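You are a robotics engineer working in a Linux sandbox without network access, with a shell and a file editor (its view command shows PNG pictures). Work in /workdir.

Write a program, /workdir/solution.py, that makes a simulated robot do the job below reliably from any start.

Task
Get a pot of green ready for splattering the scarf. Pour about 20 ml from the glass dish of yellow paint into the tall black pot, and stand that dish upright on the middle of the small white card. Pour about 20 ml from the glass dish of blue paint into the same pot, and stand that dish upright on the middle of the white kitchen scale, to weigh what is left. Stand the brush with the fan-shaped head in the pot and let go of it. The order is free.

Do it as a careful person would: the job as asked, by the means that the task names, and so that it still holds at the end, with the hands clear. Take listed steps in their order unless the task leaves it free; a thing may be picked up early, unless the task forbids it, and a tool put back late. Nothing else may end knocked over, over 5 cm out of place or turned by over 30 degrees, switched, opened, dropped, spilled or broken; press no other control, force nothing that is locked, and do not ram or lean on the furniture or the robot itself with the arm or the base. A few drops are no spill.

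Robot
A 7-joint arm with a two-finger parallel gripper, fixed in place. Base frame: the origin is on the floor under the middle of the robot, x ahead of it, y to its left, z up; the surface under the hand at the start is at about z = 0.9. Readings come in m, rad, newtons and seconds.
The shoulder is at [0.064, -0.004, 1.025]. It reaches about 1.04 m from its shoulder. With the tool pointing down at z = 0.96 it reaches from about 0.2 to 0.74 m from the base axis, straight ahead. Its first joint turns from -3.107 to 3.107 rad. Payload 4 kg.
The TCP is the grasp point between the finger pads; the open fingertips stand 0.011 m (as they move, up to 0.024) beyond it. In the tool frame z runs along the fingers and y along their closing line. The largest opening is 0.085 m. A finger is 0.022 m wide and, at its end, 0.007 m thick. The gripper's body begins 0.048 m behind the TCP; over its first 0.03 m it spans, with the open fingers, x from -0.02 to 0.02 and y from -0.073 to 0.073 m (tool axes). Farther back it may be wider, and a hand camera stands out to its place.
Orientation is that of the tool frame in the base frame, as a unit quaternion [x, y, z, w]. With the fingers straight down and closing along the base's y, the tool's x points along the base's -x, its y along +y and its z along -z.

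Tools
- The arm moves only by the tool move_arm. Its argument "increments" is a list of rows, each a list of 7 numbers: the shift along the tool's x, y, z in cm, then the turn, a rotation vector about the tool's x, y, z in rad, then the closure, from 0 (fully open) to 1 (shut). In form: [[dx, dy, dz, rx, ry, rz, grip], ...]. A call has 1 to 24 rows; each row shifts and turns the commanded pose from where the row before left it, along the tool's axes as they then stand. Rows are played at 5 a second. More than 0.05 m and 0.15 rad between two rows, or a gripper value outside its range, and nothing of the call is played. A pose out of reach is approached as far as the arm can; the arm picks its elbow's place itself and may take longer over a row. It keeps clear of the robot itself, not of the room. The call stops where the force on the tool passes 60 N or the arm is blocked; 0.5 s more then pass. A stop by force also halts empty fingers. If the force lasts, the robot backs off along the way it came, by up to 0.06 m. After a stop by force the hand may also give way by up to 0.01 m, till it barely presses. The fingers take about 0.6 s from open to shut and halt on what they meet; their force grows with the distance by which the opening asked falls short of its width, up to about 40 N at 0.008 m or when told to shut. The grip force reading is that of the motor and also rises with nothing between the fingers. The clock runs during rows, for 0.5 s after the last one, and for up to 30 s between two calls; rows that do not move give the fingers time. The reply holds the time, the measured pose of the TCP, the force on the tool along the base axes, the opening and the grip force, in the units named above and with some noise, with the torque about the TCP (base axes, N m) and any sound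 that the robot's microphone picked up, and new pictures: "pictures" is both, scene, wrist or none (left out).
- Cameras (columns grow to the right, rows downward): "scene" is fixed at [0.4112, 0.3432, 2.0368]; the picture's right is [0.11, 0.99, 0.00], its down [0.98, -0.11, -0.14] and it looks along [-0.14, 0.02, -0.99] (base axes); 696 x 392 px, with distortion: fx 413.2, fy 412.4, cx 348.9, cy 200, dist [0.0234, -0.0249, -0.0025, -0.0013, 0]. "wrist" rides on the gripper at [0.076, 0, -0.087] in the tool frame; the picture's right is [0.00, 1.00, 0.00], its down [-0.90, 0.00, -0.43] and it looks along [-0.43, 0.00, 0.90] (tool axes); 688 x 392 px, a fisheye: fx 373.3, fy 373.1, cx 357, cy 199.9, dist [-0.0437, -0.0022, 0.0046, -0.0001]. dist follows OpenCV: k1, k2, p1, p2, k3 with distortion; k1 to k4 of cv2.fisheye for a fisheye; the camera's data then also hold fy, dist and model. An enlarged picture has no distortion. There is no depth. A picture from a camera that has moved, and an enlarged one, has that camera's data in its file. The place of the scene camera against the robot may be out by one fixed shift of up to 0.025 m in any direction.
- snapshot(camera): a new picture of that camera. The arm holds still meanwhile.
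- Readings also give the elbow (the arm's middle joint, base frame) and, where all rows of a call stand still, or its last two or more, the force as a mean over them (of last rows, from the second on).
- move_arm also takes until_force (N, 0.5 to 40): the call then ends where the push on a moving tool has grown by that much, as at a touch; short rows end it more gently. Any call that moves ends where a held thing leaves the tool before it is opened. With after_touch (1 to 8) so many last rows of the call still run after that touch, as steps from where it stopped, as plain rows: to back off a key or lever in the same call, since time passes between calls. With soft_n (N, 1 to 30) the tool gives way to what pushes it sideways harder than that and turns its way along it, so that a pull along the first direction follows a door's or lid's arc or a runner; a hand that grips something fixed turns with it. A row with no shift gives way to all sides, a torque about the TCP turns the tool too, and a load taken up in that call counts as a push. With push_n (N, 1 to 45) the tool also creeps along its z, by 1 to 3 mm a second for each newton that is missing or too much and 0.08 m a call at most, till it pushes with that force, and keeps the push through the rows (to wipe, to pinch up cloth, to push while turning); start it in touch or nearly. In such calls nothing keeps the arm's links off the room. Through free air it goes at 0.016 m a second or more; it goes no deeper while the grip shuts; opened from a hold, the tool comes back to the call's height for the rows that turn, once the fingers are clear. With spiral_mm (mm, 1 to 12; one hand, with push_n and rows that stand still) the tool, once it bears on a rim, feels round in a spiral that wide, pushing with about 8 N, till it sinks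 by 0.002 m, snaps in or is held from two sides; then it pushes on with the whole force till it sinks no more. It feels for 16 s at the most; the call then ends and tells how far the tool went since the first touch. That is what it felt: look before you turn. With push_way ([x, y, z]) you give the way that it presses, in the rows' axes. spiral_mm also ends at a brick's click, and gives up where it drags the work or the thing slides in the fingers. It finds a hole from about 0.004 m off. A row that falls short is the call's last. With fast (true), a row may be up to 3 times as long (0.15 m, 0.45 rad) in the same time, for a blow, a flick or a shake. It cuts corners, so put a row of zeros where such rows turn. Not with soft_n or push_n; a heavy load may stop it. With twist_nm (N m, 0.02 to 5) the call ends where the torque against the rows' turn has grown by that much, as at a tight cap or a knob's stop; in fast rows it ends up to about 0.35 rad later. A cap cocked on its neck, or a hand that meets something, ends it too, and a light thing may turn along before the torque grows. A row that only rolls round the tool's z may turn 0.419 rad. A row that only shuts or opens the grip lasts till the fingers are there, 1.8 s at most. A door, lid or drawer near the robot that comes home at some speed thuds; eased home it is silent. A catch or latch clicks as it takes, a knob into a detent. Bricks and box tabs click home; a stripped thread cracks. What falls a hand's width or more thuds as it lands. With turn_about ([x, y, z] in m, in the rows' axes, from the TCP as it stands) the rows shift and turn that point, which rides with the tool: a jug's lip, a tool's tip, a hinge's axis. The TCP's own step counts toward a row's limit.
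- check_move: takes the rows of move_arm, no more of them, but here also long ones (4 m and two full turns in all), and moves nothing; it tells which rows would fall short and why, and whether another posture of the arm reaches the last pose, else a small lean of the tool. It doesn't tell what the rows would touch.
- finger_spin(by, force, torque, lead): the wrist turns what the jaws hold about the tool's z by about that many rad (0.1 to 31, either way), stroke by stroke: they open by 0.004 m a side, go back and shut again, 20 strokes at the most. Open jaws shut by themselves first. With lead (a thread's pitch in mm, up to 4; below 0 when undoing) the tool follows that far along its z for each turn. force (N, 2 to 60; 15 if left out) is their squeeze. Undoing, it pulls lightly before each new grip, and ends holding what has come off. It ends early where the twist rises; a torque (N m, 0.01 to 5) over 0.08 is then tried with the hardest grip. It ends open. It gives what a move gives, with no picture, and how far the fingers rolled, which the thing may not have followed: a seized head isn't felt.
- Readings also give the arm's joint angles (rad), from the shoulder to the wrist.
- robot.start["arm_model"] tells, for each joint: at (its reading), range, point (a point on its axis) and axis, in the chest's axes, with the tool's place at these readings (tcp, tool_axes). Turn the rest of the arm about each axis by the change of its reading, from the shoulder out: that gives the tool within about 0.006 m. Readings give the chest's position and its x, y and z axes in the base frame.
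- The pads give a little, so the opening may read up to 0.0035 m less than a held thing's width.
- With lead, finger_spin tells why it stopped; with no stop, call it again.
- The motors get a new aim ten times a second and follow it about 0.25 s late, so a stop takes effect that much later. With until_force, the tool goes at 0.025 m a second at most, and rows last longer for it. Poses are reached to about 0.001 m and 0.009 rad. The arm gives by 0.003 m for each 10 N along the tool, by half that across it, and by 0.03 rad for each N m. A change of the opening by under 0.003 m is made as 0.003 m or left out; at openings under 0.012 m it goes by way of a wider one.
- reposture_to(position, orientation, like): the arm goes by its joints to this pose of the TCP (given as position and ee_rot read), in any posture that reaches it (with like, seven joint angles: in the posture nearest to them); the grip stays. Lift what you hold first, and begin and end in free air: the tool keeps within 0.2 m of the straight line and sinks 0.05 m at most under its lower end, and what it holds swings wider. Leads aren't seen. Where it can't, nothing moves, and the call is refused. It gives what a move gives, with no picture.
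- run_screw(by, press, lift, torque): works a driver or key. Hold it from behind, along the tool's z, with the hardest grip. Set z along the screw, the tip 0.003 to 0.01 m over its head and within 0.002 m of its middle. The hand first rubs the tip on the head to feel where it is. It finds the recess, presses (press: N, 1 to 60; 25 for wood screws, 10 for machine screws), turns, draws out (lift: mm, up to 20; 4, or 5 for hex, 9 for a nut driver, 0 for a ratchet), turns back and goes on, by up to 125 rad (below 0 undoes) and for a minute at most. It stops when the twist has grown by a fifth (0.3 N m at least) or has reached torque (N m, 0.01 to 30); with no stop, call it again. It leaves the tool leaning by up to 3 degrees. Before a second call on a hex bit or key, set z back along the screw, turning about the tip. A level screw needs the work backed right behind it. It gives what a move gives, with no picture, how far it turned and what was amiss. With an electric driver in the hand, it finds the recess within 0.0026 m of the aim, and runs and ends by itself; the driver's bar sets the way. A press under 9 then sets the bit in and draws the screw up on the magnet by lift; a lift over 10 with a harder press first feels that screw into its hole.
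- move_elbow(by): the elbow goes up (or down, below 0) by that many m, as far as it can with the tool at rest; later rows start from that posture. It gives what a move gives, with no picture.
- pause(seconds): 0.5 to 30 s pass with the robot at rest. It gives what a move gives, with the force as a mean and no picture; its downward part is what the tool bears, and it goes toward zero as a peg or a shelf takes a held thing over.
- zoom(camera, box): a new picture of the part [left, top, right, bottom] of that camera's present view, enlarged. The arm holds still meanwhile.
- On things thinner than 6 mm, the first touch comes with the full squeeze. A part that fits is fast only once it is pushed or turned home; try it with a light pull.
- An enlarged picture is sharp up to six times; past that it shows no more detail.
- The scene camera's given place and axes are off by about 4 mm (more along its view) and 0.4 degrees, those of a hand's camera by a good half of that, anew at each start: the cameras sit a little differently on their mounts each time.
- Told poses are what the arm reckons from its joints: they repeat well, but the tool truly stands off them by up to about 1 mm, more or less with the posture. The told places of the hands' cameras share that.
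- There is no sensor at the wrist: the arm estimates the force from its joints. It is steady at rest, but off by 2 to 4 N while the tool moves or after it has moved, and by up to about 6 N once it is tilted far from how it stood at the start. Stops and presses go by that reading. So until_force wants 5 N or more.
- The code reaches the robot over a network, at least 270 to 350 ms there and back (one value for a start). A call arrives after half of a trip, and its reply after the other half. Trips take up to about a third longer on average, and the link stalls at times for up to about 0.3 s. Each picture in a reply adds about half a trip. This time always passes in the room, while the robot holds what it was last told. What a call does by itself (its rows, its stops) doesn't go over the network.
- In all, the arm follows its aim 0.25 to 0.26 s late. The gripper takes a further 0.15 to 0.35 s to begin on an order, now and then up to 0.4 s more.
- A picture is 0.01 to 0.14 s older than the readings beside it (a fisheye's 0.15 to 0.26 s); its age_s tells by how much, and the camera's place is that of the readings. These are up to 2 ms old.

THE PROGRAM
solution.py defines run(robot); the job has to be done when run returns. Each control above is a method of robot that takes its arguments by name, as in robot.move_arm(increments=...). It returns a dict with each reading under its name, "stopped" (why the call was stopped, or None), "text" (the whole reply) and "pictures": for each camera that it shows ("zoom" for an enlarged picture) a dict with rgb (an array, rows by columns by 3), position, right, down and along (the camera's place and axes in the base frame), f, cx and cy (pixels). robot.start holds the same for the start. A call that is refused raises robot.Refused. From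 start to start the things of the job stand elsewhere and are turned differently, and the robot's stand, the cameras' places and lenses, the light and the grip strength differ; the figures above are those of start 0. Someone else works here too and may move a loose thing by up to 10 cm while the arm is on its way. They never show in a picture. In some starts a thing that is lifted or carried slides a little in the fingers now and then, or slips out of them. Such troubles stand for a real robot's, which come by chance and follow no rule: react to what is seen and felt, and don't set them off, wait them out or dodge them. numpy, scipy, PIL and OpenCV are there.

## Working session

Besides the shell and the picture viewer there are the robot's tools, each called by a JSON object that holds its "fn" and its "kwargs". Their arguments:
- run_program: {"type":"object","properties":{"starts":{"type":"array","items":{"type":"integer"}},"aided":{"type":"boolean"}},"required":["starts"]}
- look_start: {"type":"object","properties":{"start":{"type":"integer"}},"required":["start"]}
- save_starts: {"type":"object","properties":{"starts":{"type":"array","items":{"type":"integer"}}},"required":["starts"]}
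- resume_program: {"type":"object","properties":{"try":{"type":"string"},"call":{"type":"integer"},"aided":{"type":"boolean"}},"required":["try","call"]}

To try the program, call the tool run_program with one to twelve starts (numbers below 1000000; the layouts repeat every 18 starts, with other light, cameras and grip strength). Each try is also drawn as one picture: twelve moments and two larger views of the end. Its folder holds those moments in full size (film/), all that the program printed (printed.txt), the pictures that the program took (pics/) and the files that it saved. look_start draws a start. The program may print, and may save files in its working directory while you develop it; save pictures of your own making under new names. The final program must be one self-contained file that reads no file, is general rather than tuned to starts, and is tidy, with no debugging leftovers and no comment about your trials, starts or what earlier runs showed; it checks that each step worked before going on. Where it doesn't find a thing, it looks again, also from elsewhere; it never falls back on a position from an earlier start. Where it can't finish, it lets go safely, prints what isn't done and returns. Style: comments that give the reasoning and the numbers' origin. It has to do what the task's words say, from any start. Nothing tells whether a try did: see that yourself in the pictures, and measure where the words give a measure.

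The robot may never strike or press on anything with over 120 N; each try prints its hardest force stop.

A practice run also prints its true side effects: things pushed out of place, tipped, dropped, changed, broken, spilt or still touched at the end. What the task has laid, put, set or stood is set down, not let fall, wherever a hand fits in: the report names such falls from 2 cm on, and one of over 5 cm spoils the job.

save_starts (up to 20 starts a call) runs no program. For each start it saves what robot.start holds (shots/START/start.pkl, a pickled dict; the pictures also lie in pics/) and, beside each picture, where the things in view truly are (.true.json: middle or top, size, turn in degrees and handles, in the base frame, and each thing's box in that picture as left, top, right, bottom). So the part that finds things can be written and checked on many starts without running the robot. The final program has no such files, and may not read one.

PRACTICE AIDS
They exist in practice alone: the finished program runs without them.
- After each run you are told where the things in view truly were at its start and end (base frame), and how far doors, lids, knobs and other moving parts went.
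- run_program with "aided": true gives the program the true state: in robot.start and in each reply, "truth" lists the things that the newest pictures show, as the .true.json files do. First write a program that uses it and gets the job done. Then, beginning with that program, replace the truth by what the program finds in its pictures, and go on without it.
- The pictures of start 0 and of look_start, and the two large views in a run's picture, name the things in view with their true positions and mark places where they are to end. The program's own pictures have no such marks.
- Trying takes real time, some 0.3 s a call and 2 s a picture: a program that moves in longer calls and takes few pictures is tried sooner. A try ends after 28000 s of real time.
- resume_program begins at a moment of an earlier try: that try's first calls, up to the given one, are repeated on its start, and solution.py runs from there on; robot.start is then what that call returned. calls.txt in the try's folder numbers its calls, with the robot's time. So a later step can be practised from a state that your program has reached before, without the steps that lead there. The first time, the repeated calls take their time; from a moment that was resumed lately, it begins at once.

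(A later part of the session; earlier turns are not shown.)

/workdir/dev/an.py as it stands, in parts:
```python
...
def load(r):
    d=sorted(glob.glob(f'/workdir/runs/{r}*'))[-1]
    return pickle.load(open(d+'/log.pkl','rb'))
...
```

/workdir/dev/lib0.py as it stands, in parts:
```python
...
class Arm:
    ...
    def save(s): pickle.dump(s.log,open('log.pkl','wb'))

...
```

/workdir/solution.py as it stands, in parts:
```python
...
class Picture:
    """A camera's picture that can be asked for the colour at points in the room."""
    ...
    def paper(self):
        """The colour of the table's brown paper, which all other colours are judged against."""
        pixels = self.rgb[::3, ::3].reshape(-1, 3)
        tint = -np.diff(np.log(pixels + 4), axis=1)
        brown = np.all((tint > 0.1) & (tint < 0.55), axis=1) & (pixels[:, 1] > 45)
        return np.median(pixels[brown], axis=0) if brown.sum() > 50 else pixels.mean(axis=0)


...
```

View /workdir/m.png

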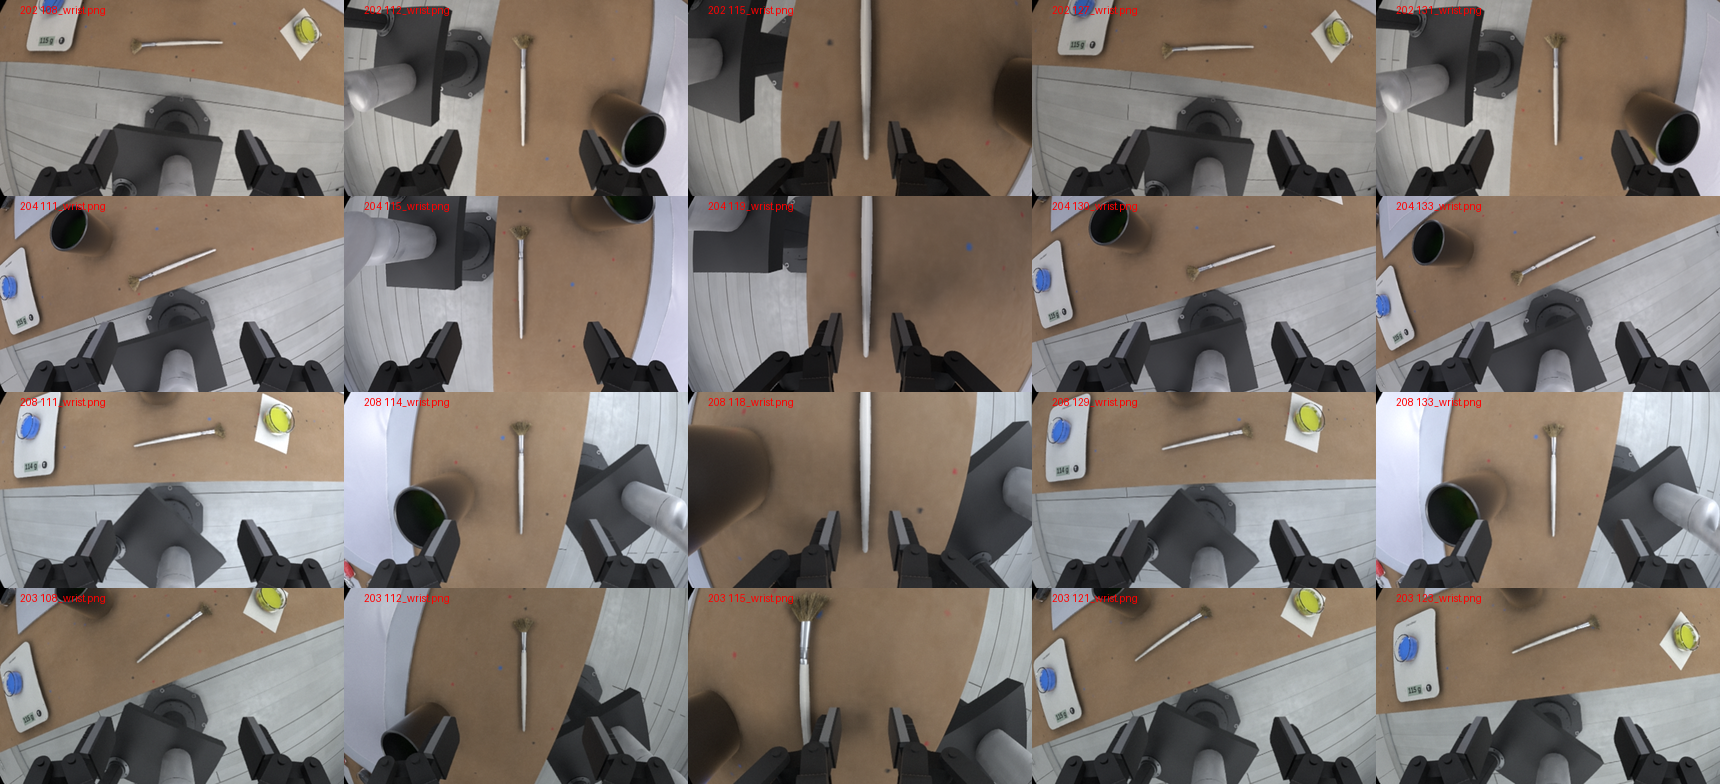

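View /workdir/runs/022_start212/film.png

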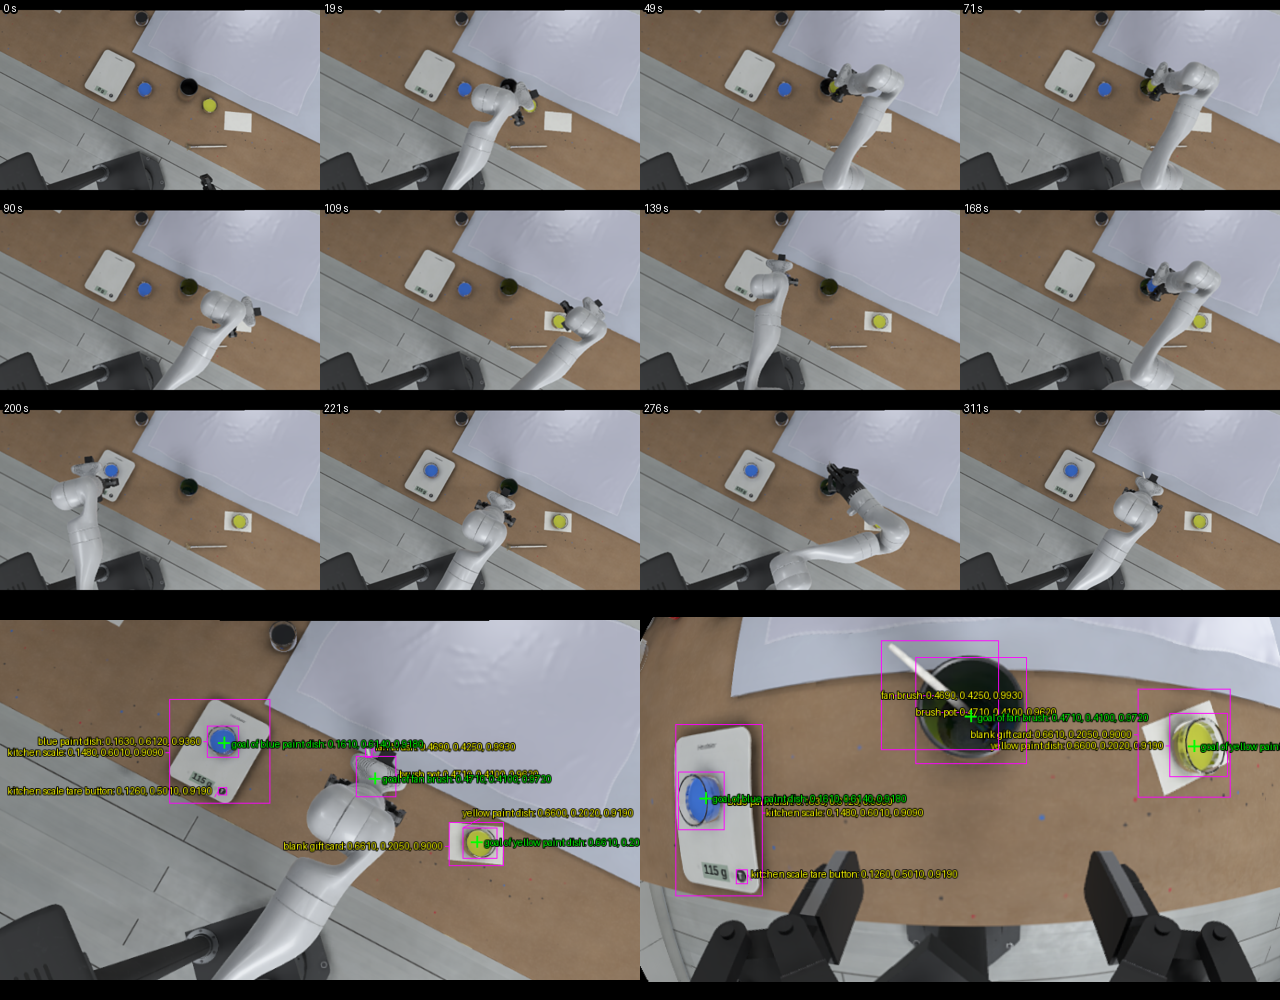

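```bash
cd /workdir; cat runs/022_start212/pics/000_scene.json; echo; cat runs/022_start212/pics/003_scene.json; echo; for s in 212 213 200; do cat runs/02?_start$s/pics/000_scene.json; echo; done; cat dev/z_score.py | head -30
```

```text
{"position": [0.2707, 0.1882, 2.0519], "right": [0.9537, -0.3006, 0.0], "down": [-0.2953, -0.9369, -0.1873], "along": [0.0563, 0.1786, -0.9823], "f": 525.6, "cx": 348.9, "cy": 200.0, "fy": 524.6, "dist": [0.0234, -0.0249, -0.0025, -0.0013, 0], "model": "radial", "age_s": 0.108}
{"position": [0.2707, 0.1882, 2.0519], "right": [0.9537, -0.3006, 0.0], "down": [-0.2953, -0.9369, -0.1873], "along": [0.0563, 0.1786, -0.9823], "f": 525.6, "cx": 348.9, "cy": 200.0, "fy": 524.6, "dist": [0.0234, -0.0249, -0.0025, -0.0013, 0], "model": "radial", "age_s": 0.076}
{"position": [0.2707, 0.1882, 2.0519], "right": [0.9537, -0.3006, 0.0], "down": [-0.2953, -0.9369, -0.1873], "along": [0.0563, 0.1786, -0.9823], "f": 525.6, "cx": 348.9, "cy": 200.0, "fy": 524.6, "dist": [0.0234, -0.0249, -0.0025, -0.0013, 0], "model": "radial", "age_s": 0.108}
{"position": [0.247, 0.4974, 2.0147], "right": [-0.9516, -0.3075, 0.0], "down": [-0.3024, 0.9359, -0.1806], "along": [0.0555, -0.1719, -0.9835], "f": 505.2, "cx": 348.9, "cy": 200.0, "fy": 504.1, "dist": [0.0234, -0.0249, -0.0025, -0.0013, 0], "model": "radial", "age_s": 0.072}
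{"position": [0.1151, 0.3294, 1.9933], "right": [-0.1046, -0.9945, 0.0], "down": [-0.9879, 0.1039, -0.1154], "along": [0.1148, -0.0121, -0.9933], "f": 475.3, "cx": 348.9, "cy": 200.0, "fy": 474.4, "dist": [0.0234, -0.0249, -0.0025, -0.0013, 0], "model": "radial", "age_s": 0.082}

# ---- development only: print the margins of the checks
_SC = []
def _wrapf(name):
    f = FINDERS[name]
    def g(picture, **k):
        p = f(picture, **k)
        caller = traceback.extract_stack()[-2].name
        if caller in ('locate', 'confirm'):
            _SC.append('%s%s:%s' % (name[:2], caller[0].upper(), '%.2f' % p.score if p else 'NONE'))
        return p
    FINDERS[name] = g
for _n in list(FINDERS): _wrapf(_n)
_o = outline_in_place
def outline_in_place(picture, place, size):
    view = TopView(picture, place.point[2])
    beyond = beyond_outline(*place.offsets(view.points), size)
    inner, outer = (view.white[(np.abs(beyond - gap) < 0.004) & (view.seen > 0)] for gap in (-0.010, 0.010))
    _SC.append('outl:%.2f(%d,%d)' % (inner.mean() - outer.mean(), inner.size, outer.size))
    return _o(picture, place, size)
_w = wall_hides_handle
def wall_hides_handle(picture, pot):
    facing = np.arctan2(*(picture.eye - pot.point)[1::-1])
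    wall = np.array([[pot.point + POT_RADIUS * heading(facing + angle) - down * UP
                      for angle in np.linspace(-0.5, 0.5, 41)] for down in (0.008, 0.012, 0.016)])
    _SC.append('wall:%.0f/%.0f' % (np.percentile(picture.colours(wall)[0].mean(-1), 95), np.median(picture.rgb)))
    return _w(picture, pot)
_h = handle_in_mouth
def handle_in_mouth(picture, pot):
    view = TopView(picture, POT_TOP)
```

{"fn": "save_starts", "kwargs": {"starts": [212]}}

```text
shots/212: start.pkl, pics/000_scene.true.json, pics/000_wrist.true.json
```

View /workdir/runs/022_start212/pics/000_scene.png

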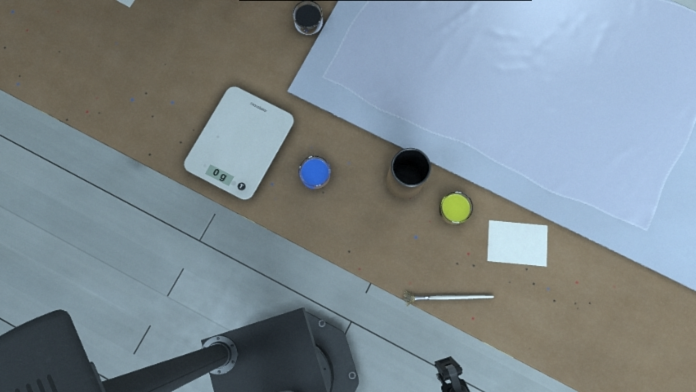

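```bash
cd /workdir; ls shots | wc -l; ls shots | tr '\n' ' '; cat > dev/q1.py <<'E'
import sys,glob,pickle,json,numpy as np
sys.dont_write_bytecode=True
sys.path.insert(0,'/workdir')
import solution as S
rows=[]
for d in sorted(glob.glob('/workdir/shots/*'),key=lambda d:int(d.split('/')[-1])):
    st=pickle.load(open(d+'/start.pkl','rb'))
    tr=json.load(open(d+'/pics/000_scene.true.json'))
    for cam in ('scene','wrist'):
        p=S.Picture(st['pictures'][cam],st,cam=='wrist')
        px=p.rgb[::3,::3].reshape(-1,3)
        t=-np.diff(np.log(px+4),axis=1)
        # paper: the warmest big cluster
        w=t.sum(1); ok=(px[:,1]>45)&(np.abs(t[:,0]-t[:,1])<0.45)
        thr=np.percentile(w[ok],90)
        sel=ok&(np.abs(w-thr)<0.15)
        ref=np.median(px[sel],0); rt=-np.diff(np.log(ref+4))
        rows.append((int(d.split('/')[-1]),cam,*rt,*ref,*p.paper()))
for cam in ('scene','wrist'):
    r=[x for x in rows if x[1]==cam]
    a=np.array([x[2:] for x in r])
    print(cam,len(r),'tint rg',np.percentile(a[:,0],[0,5,50,95,100]).round(2),'gb',np.percentile(a[:,1],[0,5,50,95,100]).round(2),'g',np.percentile(a[:,3],[0,5,50,95,100]))
    for x in r:
        if np.abs(np.array(x[4:7])-x[7:10]).max()>12 or min(x[2:4])<0.14 or max(x[2:4])>0.48: print('  ',x[0],np.round(x[2:4],2),np.round(x[4:7]),np.round(x[7:10]))
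E
python3 dev/q1.py
```

```text
19
0 1 10 11 12 13 14 15 16 17 2 212 3 4 5 6 7 8 9 scene 19 tint rg [0.06 0.13 0.19 0.25 0.26] gb [0.15 0.18 0.23 0.28 0.29] g [ 92.   92.9 103.  124.3 127. ]
   2 [0.14 0.2 ] [128. 111.  90.] [128. 111.  90.]
   212 [0.06 0.15] [111. 104.  89.] [126. 137. 143.]
wrist 19 tint rg [0.12 0.13 0.17 0.24 0.26] gb [0.17 0.18 0.24 0.28 0.29] g [122.  124.7 133.  172.  172. ]
   3 [0.13 0.17] [165. 145. 122.] [166. 146. 123.]
   13 [0.12 0.22] [167. 147. 117.] [167. 147. 117.]
```

{"fn": "save_starts", "kwargs": {"starts": [300,301,302,303,304,305,306,307,308,309,310,311,312,313,314,315,316,317,318,319]}}

```text
shots/300: start.pkl, pics/000_scene.true.json, pics/000_wrist.true.json
shots/301: start.pkl, pics/000_scene.true.json, pics/000_wrist.true.json
shots/302: start.pkl, pics/000_scene.true.json, pics/000_wrist.true.json
shots/303: start.pkl, pics/000_scene.true.json, pics/000_wrist.true.json
shots/304: start.pkl, pics/000_scene.true.json, pics/000_wrist.true.json
shots/305: start.pkl, pics/000_scene.true.json, pics/000_wrist.true.json
shots/306: start.pkl, pics/000_scene.true.json, pics/000_wrist.true.json
shots/307: start.pkl, pics/000_scene.true.json, pics/000_wrist.true.json
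shots/308: start.pkl, pics/000_scene.true.json, pics/000_wrist.true.json
shots/309: start.pkl, pics/000_scene.true.json, pics/000_wrist.true.json
shots/310: start.pkl, pics/000_scene.true.json, pics/000_wrist.true.json
shots/311: start.pkl, pics/000_scene.true.json, pics/000_wrist.true.json
shots/312: start.pkl, pics/000_scene.true.json, pics/000_wrist.true.json
shots/313: start.pkl, pics/000_scene.true.json, pics/000_wrist.true.json
shots/314: start.pkl, pics/000_scene.true.json, pics/000_wrist.true.json
shots/315: start.pkl, pics/000_scene.true.json, pics/000_wrist.true.json
shots/316: start.pkl, pics/000_scene.true.json, pics/000_wrist.true.json
shots/317: start.pkl, pics/000_scene.true.json, pics/000_wrist.true.json
shots/318: start.pkl, pics/000_scene.true.json, pics/000_wrist.true.json
shots/319: start.pkl, pics/000_scene.true.json, pics/000_wrist.true.json
```

{"fn": "save_starts", "kwargs": {"starts": [320,321,322,323,324,325,326,327,328,329,330,331,332,333,334,335,336,337,338,339]}}

```text
shots/320: start.pkl, pics/000_scene.true.json, pics/000_wrist.true.json
shots/321: start.pkl, pics/000_scene.true.json, pics/000_wrist.true.json
shots/322: start.pkl, pics/000_scene.true.json, pics/000_wrist.true.json
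shots/323: start.pkl, pics/000_scene.true.json, pics/000_wrist.true.json
shots/324: start.pkl, pics/000_scene.true.json, pics/000_wrist.true.json
shots/325: start.pkl, pics/000_scene.true.json, pics/000_wrist.true.json
shots/326: start.pkl, pics/000_scene.true.json, pics/000_wrist.true.json
shots/327: start.pkl, pics/000_scene.true.json, pics/000_wrist.true.json
shots/328: start.pkl, pics/000_scene.true.json, pics/000_wrist.true.json
shots/329: start.pkl, pics/000_scene.true.json, pics/000_wrist.true.json
shots/330: start.pkl, pics/000_scene.true.json, pics/000_wrist.true.json
shots/331: start.pkl, pics/000_scene.true.json, pics/000_wrist.true.json
shots/332: start.pkl, pics/000_scene.true.json, pics/000_wrist.true.json
shots/333: start.pkl, pics/000_scene.true.json, pics/000_wrist.true.json
shots/334: start.pkl, pics/000_scene.true.json, pics/000_wrist.true.json
shots/335: start.pkl, pics/000_scene.true.json, pics/000_wrist.true.json
shots/336: start.pkl, pics/000_scene.true.json, pics/000_wrist.true.json
shots/337: start.pkl, pics/000_scene.true.json, pics/000_wrist.true.json
shots/338: start.pkl, pics/000_scene.true.json, pics/000_wrist.true.json
shots/339: start.pkl, pics/000_scene.true.json, pics/000_wrist.true.json
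```

{"fn": "save_starts", "kwargs": {"starts": [340,341,342,343,344,345,346,347,348,349,350,351,352,353,354,355,356,357,358,359]}}

```text
shots/340: start.pkl, pics/000_scene.true.json, pics/000_wrist.true.json
shots/341: start.pkl, pics/000_scene.true.json, pics/000_wrist.true.json
shots/342: start.pkl, pics/000_scene.true.json, pics/000_wrist.true.json
shots/343: start.pkl, pics/000_scene.true.json, pics/000_wrist.true.json
shots/344: start.pkl, pics/000_scene.true.json, pics/000_wrist.true.json
shots/345: start.pkl, pics/000_scene.true.json, pics/000_wrist.true.json
shots/346: start.pkl, pics/000_scene.true.json, pics/000_wrist.true.json
shots/347: start.pkl, pics/000_scene.true.json, pics/000_wrist.true.json
shots/348: start.pkl, pics/000_scene.true.json, pics/000_wrist.true.json
shots/349: start.pkl, pics/000_scene.true.json, pics/000_wrist.true.json
shots/350: start.pkl, pics/000_scene.true.json, pics/000_wrist.true.json
shots/351: start.pkl, pics/000_scene.true.json, pics/000_wrist.true.json
shots/352: start.pkl, pics/000_scene.true.json, pics/000_wrist.true.json
shots/353: start.pkl, pics/000_scene.true.json, pics/000_wrist.true.json
shots/354: start.pkl, pics/000_scene.true.json, pics/000_wrist.true.json
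shots/355: start.pkl, pics/000_scene.true.json, pics/000_wrist.true.json
shots/356: start.pkl, pics/000_scene.true.json, pics/000_wrist.true.json
shots/357: start.pkl, pics/000_scene.true.json, pics/000_wrist.true.json
shots/358: start.pkl, pics/000_scene.true.json, pics/000_wrist.true.json
shots/359: start.pkl, pics/000_scene.true.json, pics/000_wrist.true.json
```

{"fn": "save_starts", "kwargs": {"starts": [360,361,362,363,364,365,366,367,368,369,370,371,372,373,374,375,376,377,378,379]}}

```text
shots/360: start.pkl, pics/000_scene.true.json, pics/000_wrist.true.json
shots/361: start.pkl, pics/000_scene.true.json, pics/000_wrist.true.json
shots/362: start.pkl, pics/000_scene.true.json, pics/000_wrist.true.json
shots/363: start.pkl, pics/000_scene.true.json, pics/000_wrist.true.json
shots/364: start.pkl, pics/000_scene.true.json, pics/000_wrist.true.json
shots/365: start.pkl, pics/000_scene.true.json, pics/000_wrist.true.json
shots/366: start.pkl, pics/000_scene.true.json, pics/000_wrist.true.json
shots/367: start.pkl, pics/000_scene.true.json, pics/000_wrist.true.json
shots/368: start.pkl, pics/000_scene.true.json, pics/000_wrist.true.json
shots/369: start.pkl, pics/000_scene.true.json, pics/000_wrist.true.json
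shots/370: start.pkl, pics/000_scene.true.json, pics/000_wrist.true.json
shots/371: start.pkl, pics/000_scene.true.json, pics/000_wrist.true.json
shots/372: start.pkl, pics/000_scene.true.json, pics/000_wrist.true.json
shots/373: start.pkl, pics/000_scene.true.json, pics/000_wrist.true.json
shots/374: start.pkl, pics/000_scene.true.json, pics/000_wrist.true.json
shots/375: start.pkl, pics/000_scene.true.json, pics/000_wrist.true.json
shots/376: start.pkl, pics/000_scene.true.json, pics/000_wrist.true.json
shots/377: start.pkl, pics/000_scene.true.json, pics/000_wrist.true.json
shots/378: start.pkl, pics/000_scene.true.json, pics/000_wrist.true.json
shots/379: start.pkl, pics/000_scene.true.json, pics/000_wrist.true.json
```

{"fn": "save_starts", "kwargs": {"starts": [380,381,382,383,384,385,386,387,388,389,390,391,392,393,394,395,396,397,398,399]}}

```text
shots/380: start.pkl, pics/000_scene.true.json, pics/000_wrist.true.json
shots/381: start.pkl, pics/000_scene.true.json, pics/000_wrist.true.json
shots/382: start.pkl, pics/000_scene.true.json, pics/000_wrist.true.json
shots/383: start.pkl, pics/000_scene.true.json, pics/000_wrist.true.json
shots/384: start.pkl, pics/000_scene.true.json, pics/000_wrist.true.json
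shots/385: start.pkl, pics/000_scene.true.json, pics/000_wrist.true.json
shots/386: start.pkl, pics/000_scene.true.json, pics/000_wrist.true.json
shots/387: start.pkl, pics/000_scene.true.json, pics/000_wrist.true.json
shots/388: start.pkl, pics/000_scene.true.json, pics/000_wrist.true.json
shots/389: start.pkl, pics/000_scene.true.json, pics/000_wrist.true.json
shots/390: start.pkl, pics/000_scene.true.json, pics/000_wrist.true.json
shots/391: start.pkl, pics/000_scene.true.json, pics/000_wrist.true.json
shots/392: start.pkl, pics/000_scene.true.json, pics/000_wrist.true.json
shots/393: start.pkl, pics/000_scene.true.json, pics/000_wrist.true.json
shots/394: start.pkl, pics/000_scene.true.json, pics/000_wrist.true.json
shots/395: start.pkl, pics/000_scene.true.json, pics/000_wrist.true.json
shots/396: start.pkl, pics/000_scene.true.json, pics/000_wrist.true.json
shots/397: start.pkl, pics/000_scene.true.json, pics/000_wrist.true.json
shots/398: start.pkl, pics/000_scene.true.json, pics/000_wrist.true.json
shots/399: start.pkl, pics/000_scene.true.json, pics/000_wrist.true.json
```

{"fn": "save_starts", "kwargs": {"starts": [400,401,402,403,404,405,406,407,408,409,410,411,412,413,414,415,416,417,418,419]}}

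```text
shots/400: start.pkl, pics/000_scene.true.json, pics/000_wrist.true.json
shots/401: start.pkl, pics/000_scene.true.json, pics/000_wrist.true.json
shots/402: start.pkl, pics/000_scene.true.json, pics/000_wrist.true.json
shots/403: start.pkl, pics/000_scene.true.json, pics/000_wrist.true.json
shots/404: start.pkl, pics/000_scene.true.json, pics/000_wrist.true.json
shots/405: start.pkl, pics/000_scene.true.json, pics/000_wrist.true.json
shots/406: start.pkl, pics/000_scene.true.json, pics/000_wrist.true.json
shots/407: start.pkl, pics/000_scene.true.json, pics/000_wrist.true.json
shots/408: start.pkl, pics/000_scene.true.json, pics/000_wrist.true.json
shots/409: start.pkl, pics/000_scene.true.json, pics/000_wrist.true.json
shots/410: start.pkl, pics/000_scene.true.json, pics/000_wrist.true.json
shots/411: start.pkl, pics/000_scene.true.json, pics/000_wrist.true.json
shots/412: start.pkl, pics/000_scene.true.json, pics/000_wrist.true.json
shots/413: start.pkl, pics/000_scene.true.json, pics/000_wrist.true.json
shots/414: start.pkl, pics/000_scene.true.json, pics/000_wrist.true.json
shots/415: start.pkl, pics/000_scene.true.json, pics/000_wrist.true.json
shots/416: start.pkl, pics/000_scene.true.json, pics/000_wrist.true.json
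shots/417: start.pkl, pics/000_scene.true.json, pics/000_wrist.true.json
shots/418: start.pkl, pics/000_scene.true.json, pics/000_wrist.true.json
shots/419: start.pkl, pics/000_scene.true.json, pics/000_wrist.true.json
```

{"fn": "save_starts", "kwargs": {"starts": [420,421,422,423,424,425,426,427,428,429,430,431,432,433,434,435,436,437,438,439]}}

```text
shots/420: start.pkl, pics/000_scene.true.json, pics/000_wrist.true.json
shots/421: start.pkl, pics/000_scene.true.json, pics/000_wrist.true.json
shots/422: start.pkl, pics/000_scene.true.json, pics/000_wrist.true.json
shots/423: start.pkl, pics/000_scene.true.json, pics/000_wrist.true.json
shots/424: start.pkl, pics/000_scene.true.json, pics/000_wrist.true.json
shots/425: start.pkl, pics/000_scene.true.json, pics/000_wrist.true.json
shots/426: start.pkl, pics/000_scene.true.json, pics/000_wrist.true.json
shots/427: start.pkl, pics/000_scene.true.json, pics/000_wrist.true.json
shots/428: start.pkl, pics/000_scene.true.json, pics/000_wrist.true.json
shots/429: start.pkl, pics/000_scene.true.json, pics/000_wrist.true.json
shots/430: start.pkl, pics/000_scene.true.json, pics/000_wrist.true.json
shots/431: start.pkl, pics/000_scene.true.json, pics/000_wrist.true.json
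shots/432: start.pkl, pics/000_scene.true.json, pics/000_wrist.true.json
shots/433: start.pkl, pics/000_scene.true.json, pics/000_wrist.true.json
shots/434: start.pkl, pics/000_scene.true.json, pics/000_wrist.true.json
shots/435: start.pkl, pics/000_scene.true.json, pics/000_wrist.true.json
shots/436: start.pkl, pics/000_scene.true.json, pics/000_wrist.true.json
shots/437: start.pkl, pics/000_scene.true.json, pics/000_wrist.true.json
shots/438: start.pkl, pics/000_scene.true.json, pics/000_wrist.true.json
shots/439: start.pkl, pics/000_scene.true.json, pics/000_wrist.true.json
```

{"fn": "save_starts", "kwargs": {"starts": [440,441,442,443,444,445,446,447,448,449,450,451,452,453,454,455,456,457,458,459]}}

```text
shots/440: start.pkl, pics/000_scene.true.json, pics/000_wrist.true.json
shots/441: start.pkl, pics/000_scene.true.json, pics/000_wrist.true.json
shots/442: start.pkl, pics/000_scene.true.json, pics/000_wrist.true.json
shots/443: start.pkl, pics/000_scene.true.json, pics/000_wrist.true.json
shots/444: start.pkl, pics/000_scene.true.json, pics/000_wrist.true.json
shots/445: start.pkl, pics/000_scene.true.json, pics/000_wrist.true.json
shots/446: start.pkl, pics/000_scene.true.json, pics/000_wrist.true.json
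shots/447: start.pkl, pics/000_scene.true.json, pics/000_wrist.true.json
shots/448: start.pkl, pics/000_scene.true.json, pics/000_wrist.true.json
shots/449: start.pkl, pics/000_scene.true.json, pics/000_wrist.true.json
shots/450: start.pkl, pics/000_scene.true.json, pics/000_wrist.true.json
shots/451: start.pkl, pics/000_scene.true.json, pics/000_wrist.true.json
shots/452: start.pkl, pics/000_scene.true.json, pics/000_wrist.true.json
shots/453: start.pkl, pics/000_scene.true.json, pics/000_wrist.true.json
shots/454: start.pkl, pics/000_scene.true.json, pics/000_wrist.true.json
shots/455: start.pkl, pics/000_scene.true.json, pics/000_wrist.true.json
shots/456: start.pkl, pics/000_scene.true.json, pics/000_wrist.true.json
shots/457: start.pkl, pics/000_scene.true.json, pics/000_wrist.true.json
shots/458: start.pkl, pics/000_scene.true.json, pics/000_wrist.true.json
shots/459: start.pkl, pics/000_scene.true.json, pics/000_wrist.true.json
```

```bash
cd /workdir; python3 dev/q1.py; cat shots/212/pics/000_scene.true.json | head -c 900; echo; nproc; ls runs | sed 's/_start.*//' | uniq -c | tr '\n' ' '; ls runs/*/log.pkl | wc -l
```

```text
scene 179 tint rg [0.06 0.14 0.19 0.25 0.27] gb [0.15 0.18 0.23 0.28 0.32] g [ 87.  91. 106. 124. 131.]
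   2 [0.14 0.2 ] [128. 111.  90.] [128. 111.  90.]
   212 [0.06 0.15] [111. 104.  89.] [126. 137. 143.]
   314 [0.14 0.19] [106.  92.  75.] [107.  92.  75.]
   325 [0.1  0.18] [103.  93.  77.] [103.  92.  76.]
   328 [0.14 0.17] [134. 116.  97.] [134. 116.  97.]
   377 [0.12 0.18] [127. 112.  93.] [127. 112.  93.]
   386 [0.12 0.19] [119. 105.  86.] [119. 105.  86.]
   399 [0.13 0.18] [121. 106.  88.] [121. 106.  88.]
   408 [0.14 0.17] [119. 103.  86.] [120. 103.  86.]
   449 [0.13 0.21] [143. 125. 101.] [143. 125. 101.]
   456 [0.11 0.18] [126. 112.  93.] [125. 111.  92.]
wrist 179 tint rg [0.09 0.12 0.18 0.23 0.27] gb [0.08 0.17 0.23 0.28 0.3 ] g [108.   117.9  138.   160.65 173.  ]
   3 [0.13 0.17] [165. 145. 122.] [166. 146. 123.]
   13 [0.12 0.22] [167. 147. 117.] [167. 147. 117.]
   306 [0.12 0.2 ] [168. 149. 121.] [168. 149. 121.]
   310 [0.14 0.22] [173. 150. 119.] [173. 150. 119.]
   313 [0.12 0.18] [144. 127. 105.] [144. 127. 105.]
   334 [0.11 0.14] [164. 147. 127.] [160. 143. 122.]
   350 [0.09 0.21] [157. 143. 115.] [151. 136. 109.]
   357 [0.13 0.21] [155. 136. 110.] [155. 136. 110.]
   367 [0.14 0.21] [158. 137. 110.] [158. 137. 110.]
   371 [0.12 0.2 ] [167. 148. 121.] [167. 148. 121.]
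   374 [0.12 0.18] [158. 140. 116.] [159. 140. 116.]
   377 [0.13 0.18] [166. 145. 120.] [167. 145. 120.]
   389 [0.1  0.17] [144. 130. 109.] [141. 126. 105.]
   394 [0.11 0.19] [182. 162. 133.] [182. 162. 133.]
   408 [0.13 0.17] [147. 128. 107.] [148. 128. 107.]
   415 [0.14 0.2 ] [154. 134. 109.] [154. 134. 109.]
   416 [0.14 0.2 ] [157. 136. 111.] [157. 137. 111.]
   426 [0.14 0.22] [188. 163. 130.] [188. 163. 130.]
   429 [0.12 0.08] [167. 147. 135.] [154. 133. 119.]
   444 [0.12 0.22] [167. 148. 118.] [168. 148. 118.]
{"time_s": 0.0, "things": [{"name": "yellow paint dish", "centre": [0.554, 0.316, 0.918], "size": [0.069, 0.069, 0.036], "yaw": 179.0, "tilt": 0, "foot_top_z": [0.9, 0.936], "box": [439, 191, 474, 224]}, {"name": "brush pot", "centre": [0.471, 0.41, 0.962], "size": [0.08, 0.08, 0.125], "yaw": -14.0, "tilt": 0, "foot_top_z": [0.9, 1.025], "box": [386, 148, 431, 198]}, {"name": "blank gift card", "centre": [0.661, 0.205, 0.9], "size": [0.127, 0.089, 0.001], "yaw": 157.0, "tilt": 0, "foot_top_z": [0.9, 0.901], "box": [488, 220, 547, 267]}, {"name": "blue paint dish", "centre": [0.288, 0.483, 0.918], "size": [0.069, 0.069, 0.036], "yaw": 53.0, "tilt": 0, "foot_top_z": [0.9, 0.936], "box": [298, 155, 330, 189]}, {"name": "kitchen scale pan", "top": [0.161, 0.614, 0.918], "size": [0.146, 0.14], "yaw": -45.0}, {"name": "fan brush", "centre": [0.478, 0.141, 0.904], "size": [0.189, 0.037, 0.008],
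2
      1 002       2 003       1 004       1 005       1 006       4 007       6 008       4 009       1 010       1 011       6 012       1 013       1 014       1 015       6 016       3 017      12 018       6 019       3 020       9 021       9 022 57
```

```bash
cd /workdir; cat > dev/q2.py <<'E'
import sys,glob,pickle,json,numpy as np
from PIL import Image, ImageDraw
def paper(rgb):
    px=rgb[::3,::3].reshape(-1,3).astype(np.float32); n=len(px)
    px=px[px[:,1]>45]
    t=-np.diff(np.log(px+4),axis=1)
    keep=np.abs(t[:,0]-t[:,1])<0.3
    px,w=px[keep],t[keep].sum(1)
    m=np.percentile(w,97)
    for _ in range(4):
        sel=np.abs(w-m)<0.15; m=np.median(w[sel])
    return np.median(px[sel],0), sel.sum()/n
if __name__=='__main__':
    out=[]
    for d in sorted(glob.glob('/workdir/shots/*'),key=lambda d:int(d.split('/')[-1])):
        st=pickle.load(open(d+'/start.pkl','rb'))
        for cam in ('scene','wrist'):
            rgb=np.asarray(st['pictures'][cam]['rgb'])
            p,sh=paper(rgb)
            out.append((int(d.split('/')[-1]),cam,sh,*-np.diff(np.log(p+4)),p[1],rgb))
    for cam in ('scene','wrist'):
        a=np.array([o[2:6] for o in out if o[1]==cam]); print(cam,np.percentile(a,[0,2,50,98,100],axis=0).round(2))
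    w=[o for o in out if o[1]=='wrist']
    pick=sorted(w,key=lambda o:o[2])[:4]+sorted(w,key=lambda o:o[3])[:4]+sorted(w,key=lambda o:o[4])[:2]+sorted(w,key=lambda o:-o[3]-o[4])[:2]+sorted(w,key=lambda o:o[5])[:2]+sorted(w,key=lambda o:-o[5])[:2]
    W=Image.new('RGB',(4*400,4*228))
    for k,o in enumerate(pick):
        im=Image.fromarray(o[6]).resize((400,228),Image.LANCZOS); ImageDraw.Draw(im).text((24,4),'%d share %.2f tint %.2f %.2f g %d'%(o[0],*o[2:6]),fill=(255,0,0)); W.paste(im,(400*(k%4),228*(k//4)))
    W.save('/workdir/m.png')
    for d in sorted(glob.glob('/workdir/runs/02[12]_start2??'))[::2]:
        r=[paper(np.asarray(Image.open(f).convert('RGB'))) for f in sorted(glob.glob(d+'/pics/*wrist.png'))]
        t=np.array([[*-np.diff(np.log(p+4)),p[1],s] for p,s in r])
        print(d[-3:],'first',t[0].round(2),'min',t.min(0).round(2),'med',np.median(t,0).round(2),'max',t.max(0).round(2))
E
python3 dev/q2.py
```

```text
scene [[1.3000e-01 6.0000e-02 1.5000e-01 8.7000e+01]
 [1.4000e-01 1.2000e-01 1.7000e-01 8.9000e+01]
 [2.5000e-01 1.9000e-01 2.3000e-01 1.0600e+02]
 [3.7000e-01 2.6000e-01 2.9000e-01 1.2744e+02]
 [4.0000e-01 2.7000e-01 3.2000e-01 1.3100e+02]]
wrist [[2.700e-01 9.000e-02 8.000e-02 1.080e+02]
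 [2.800e-01 1.200e-01 1.600e-01 1.120e+02]
 [3.200e-01 1.800e-01 2.300e-01 1.380e+02]
 [4.400e-01 2.600e-01 2.900e-01 1.672e+02]
 [4.600e-01 2.700e-01 3.000e-01 1.730e+02]]
200 first [  0.22   0.27 125.     0.3 ] min [ 3.0e-02 -1.0e-02  9.2e+01  2.6e-01] med [  0.24   0.27 109.     0.43] max [  0.25   0.28 147.     0.71]
202 first [  0.2    0.24 124.     0.37] min [2.0e-01 2.3e-01 8.9e+01 6.0e-02] med [  0.21   0.24 111.     0.4 ] max [  0.22   0.26 132.     0.6 ]
204 first [  0.19   0.19 125.     0.46] min [1.9e-01 1.6e-01 9.2e+01 3.0e-02] med [  0.2    0.19 111.5    0.41] max [  0.2    0.2  131.     0.71]
206 first [  0.19   0.24 142.     0.34] min [1.9e-01 2.3e-01 9.4e+01 4.0e-02] med [  0.2    0.24 121.     0.4 ] max [  0.21   0.26 142.     0.62]
208 first [  0.15   0.18 144.     0.35] min [1.50e-01 1.70e-01 1.04e+02 6.00e-02] med [  0.16   0.18 127.     0.4 ] max [  0.17   0.19 155.     0.62]
210 first [  0.19   0.22 140.     0.39] min [1.80e-01 2.10e-01 1.08e+02 5.00e-02] med [  0.19   0.23 129.     0.45] max [  0.21   0.24 149.     0.78]
212 first [  0.16   0.22 127.     0.29] min [1.5e-01 2.0e-01 8.9e+01 7.0e-02] med [  0.17   0.22 109.     0.4 ] max [  0.18   0.23 127.     0.55]
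214 first [  0.19   0.26 145.     0.3 ] min [1.90e-01 2.30e-01 1.02e+02 6.00e-02] med [  0.21   0.26 125.     0.41] max [  0.22   0.27 146.     0.63]
216 first [  0.26   0.29 145.     0.31] min [6.00e-02 3.00e-02 1.02e+02 2.20e-01] med [  0.26   0.3  131.5    0.4 ] max [  0.27   0.31 189.     0.84]
```

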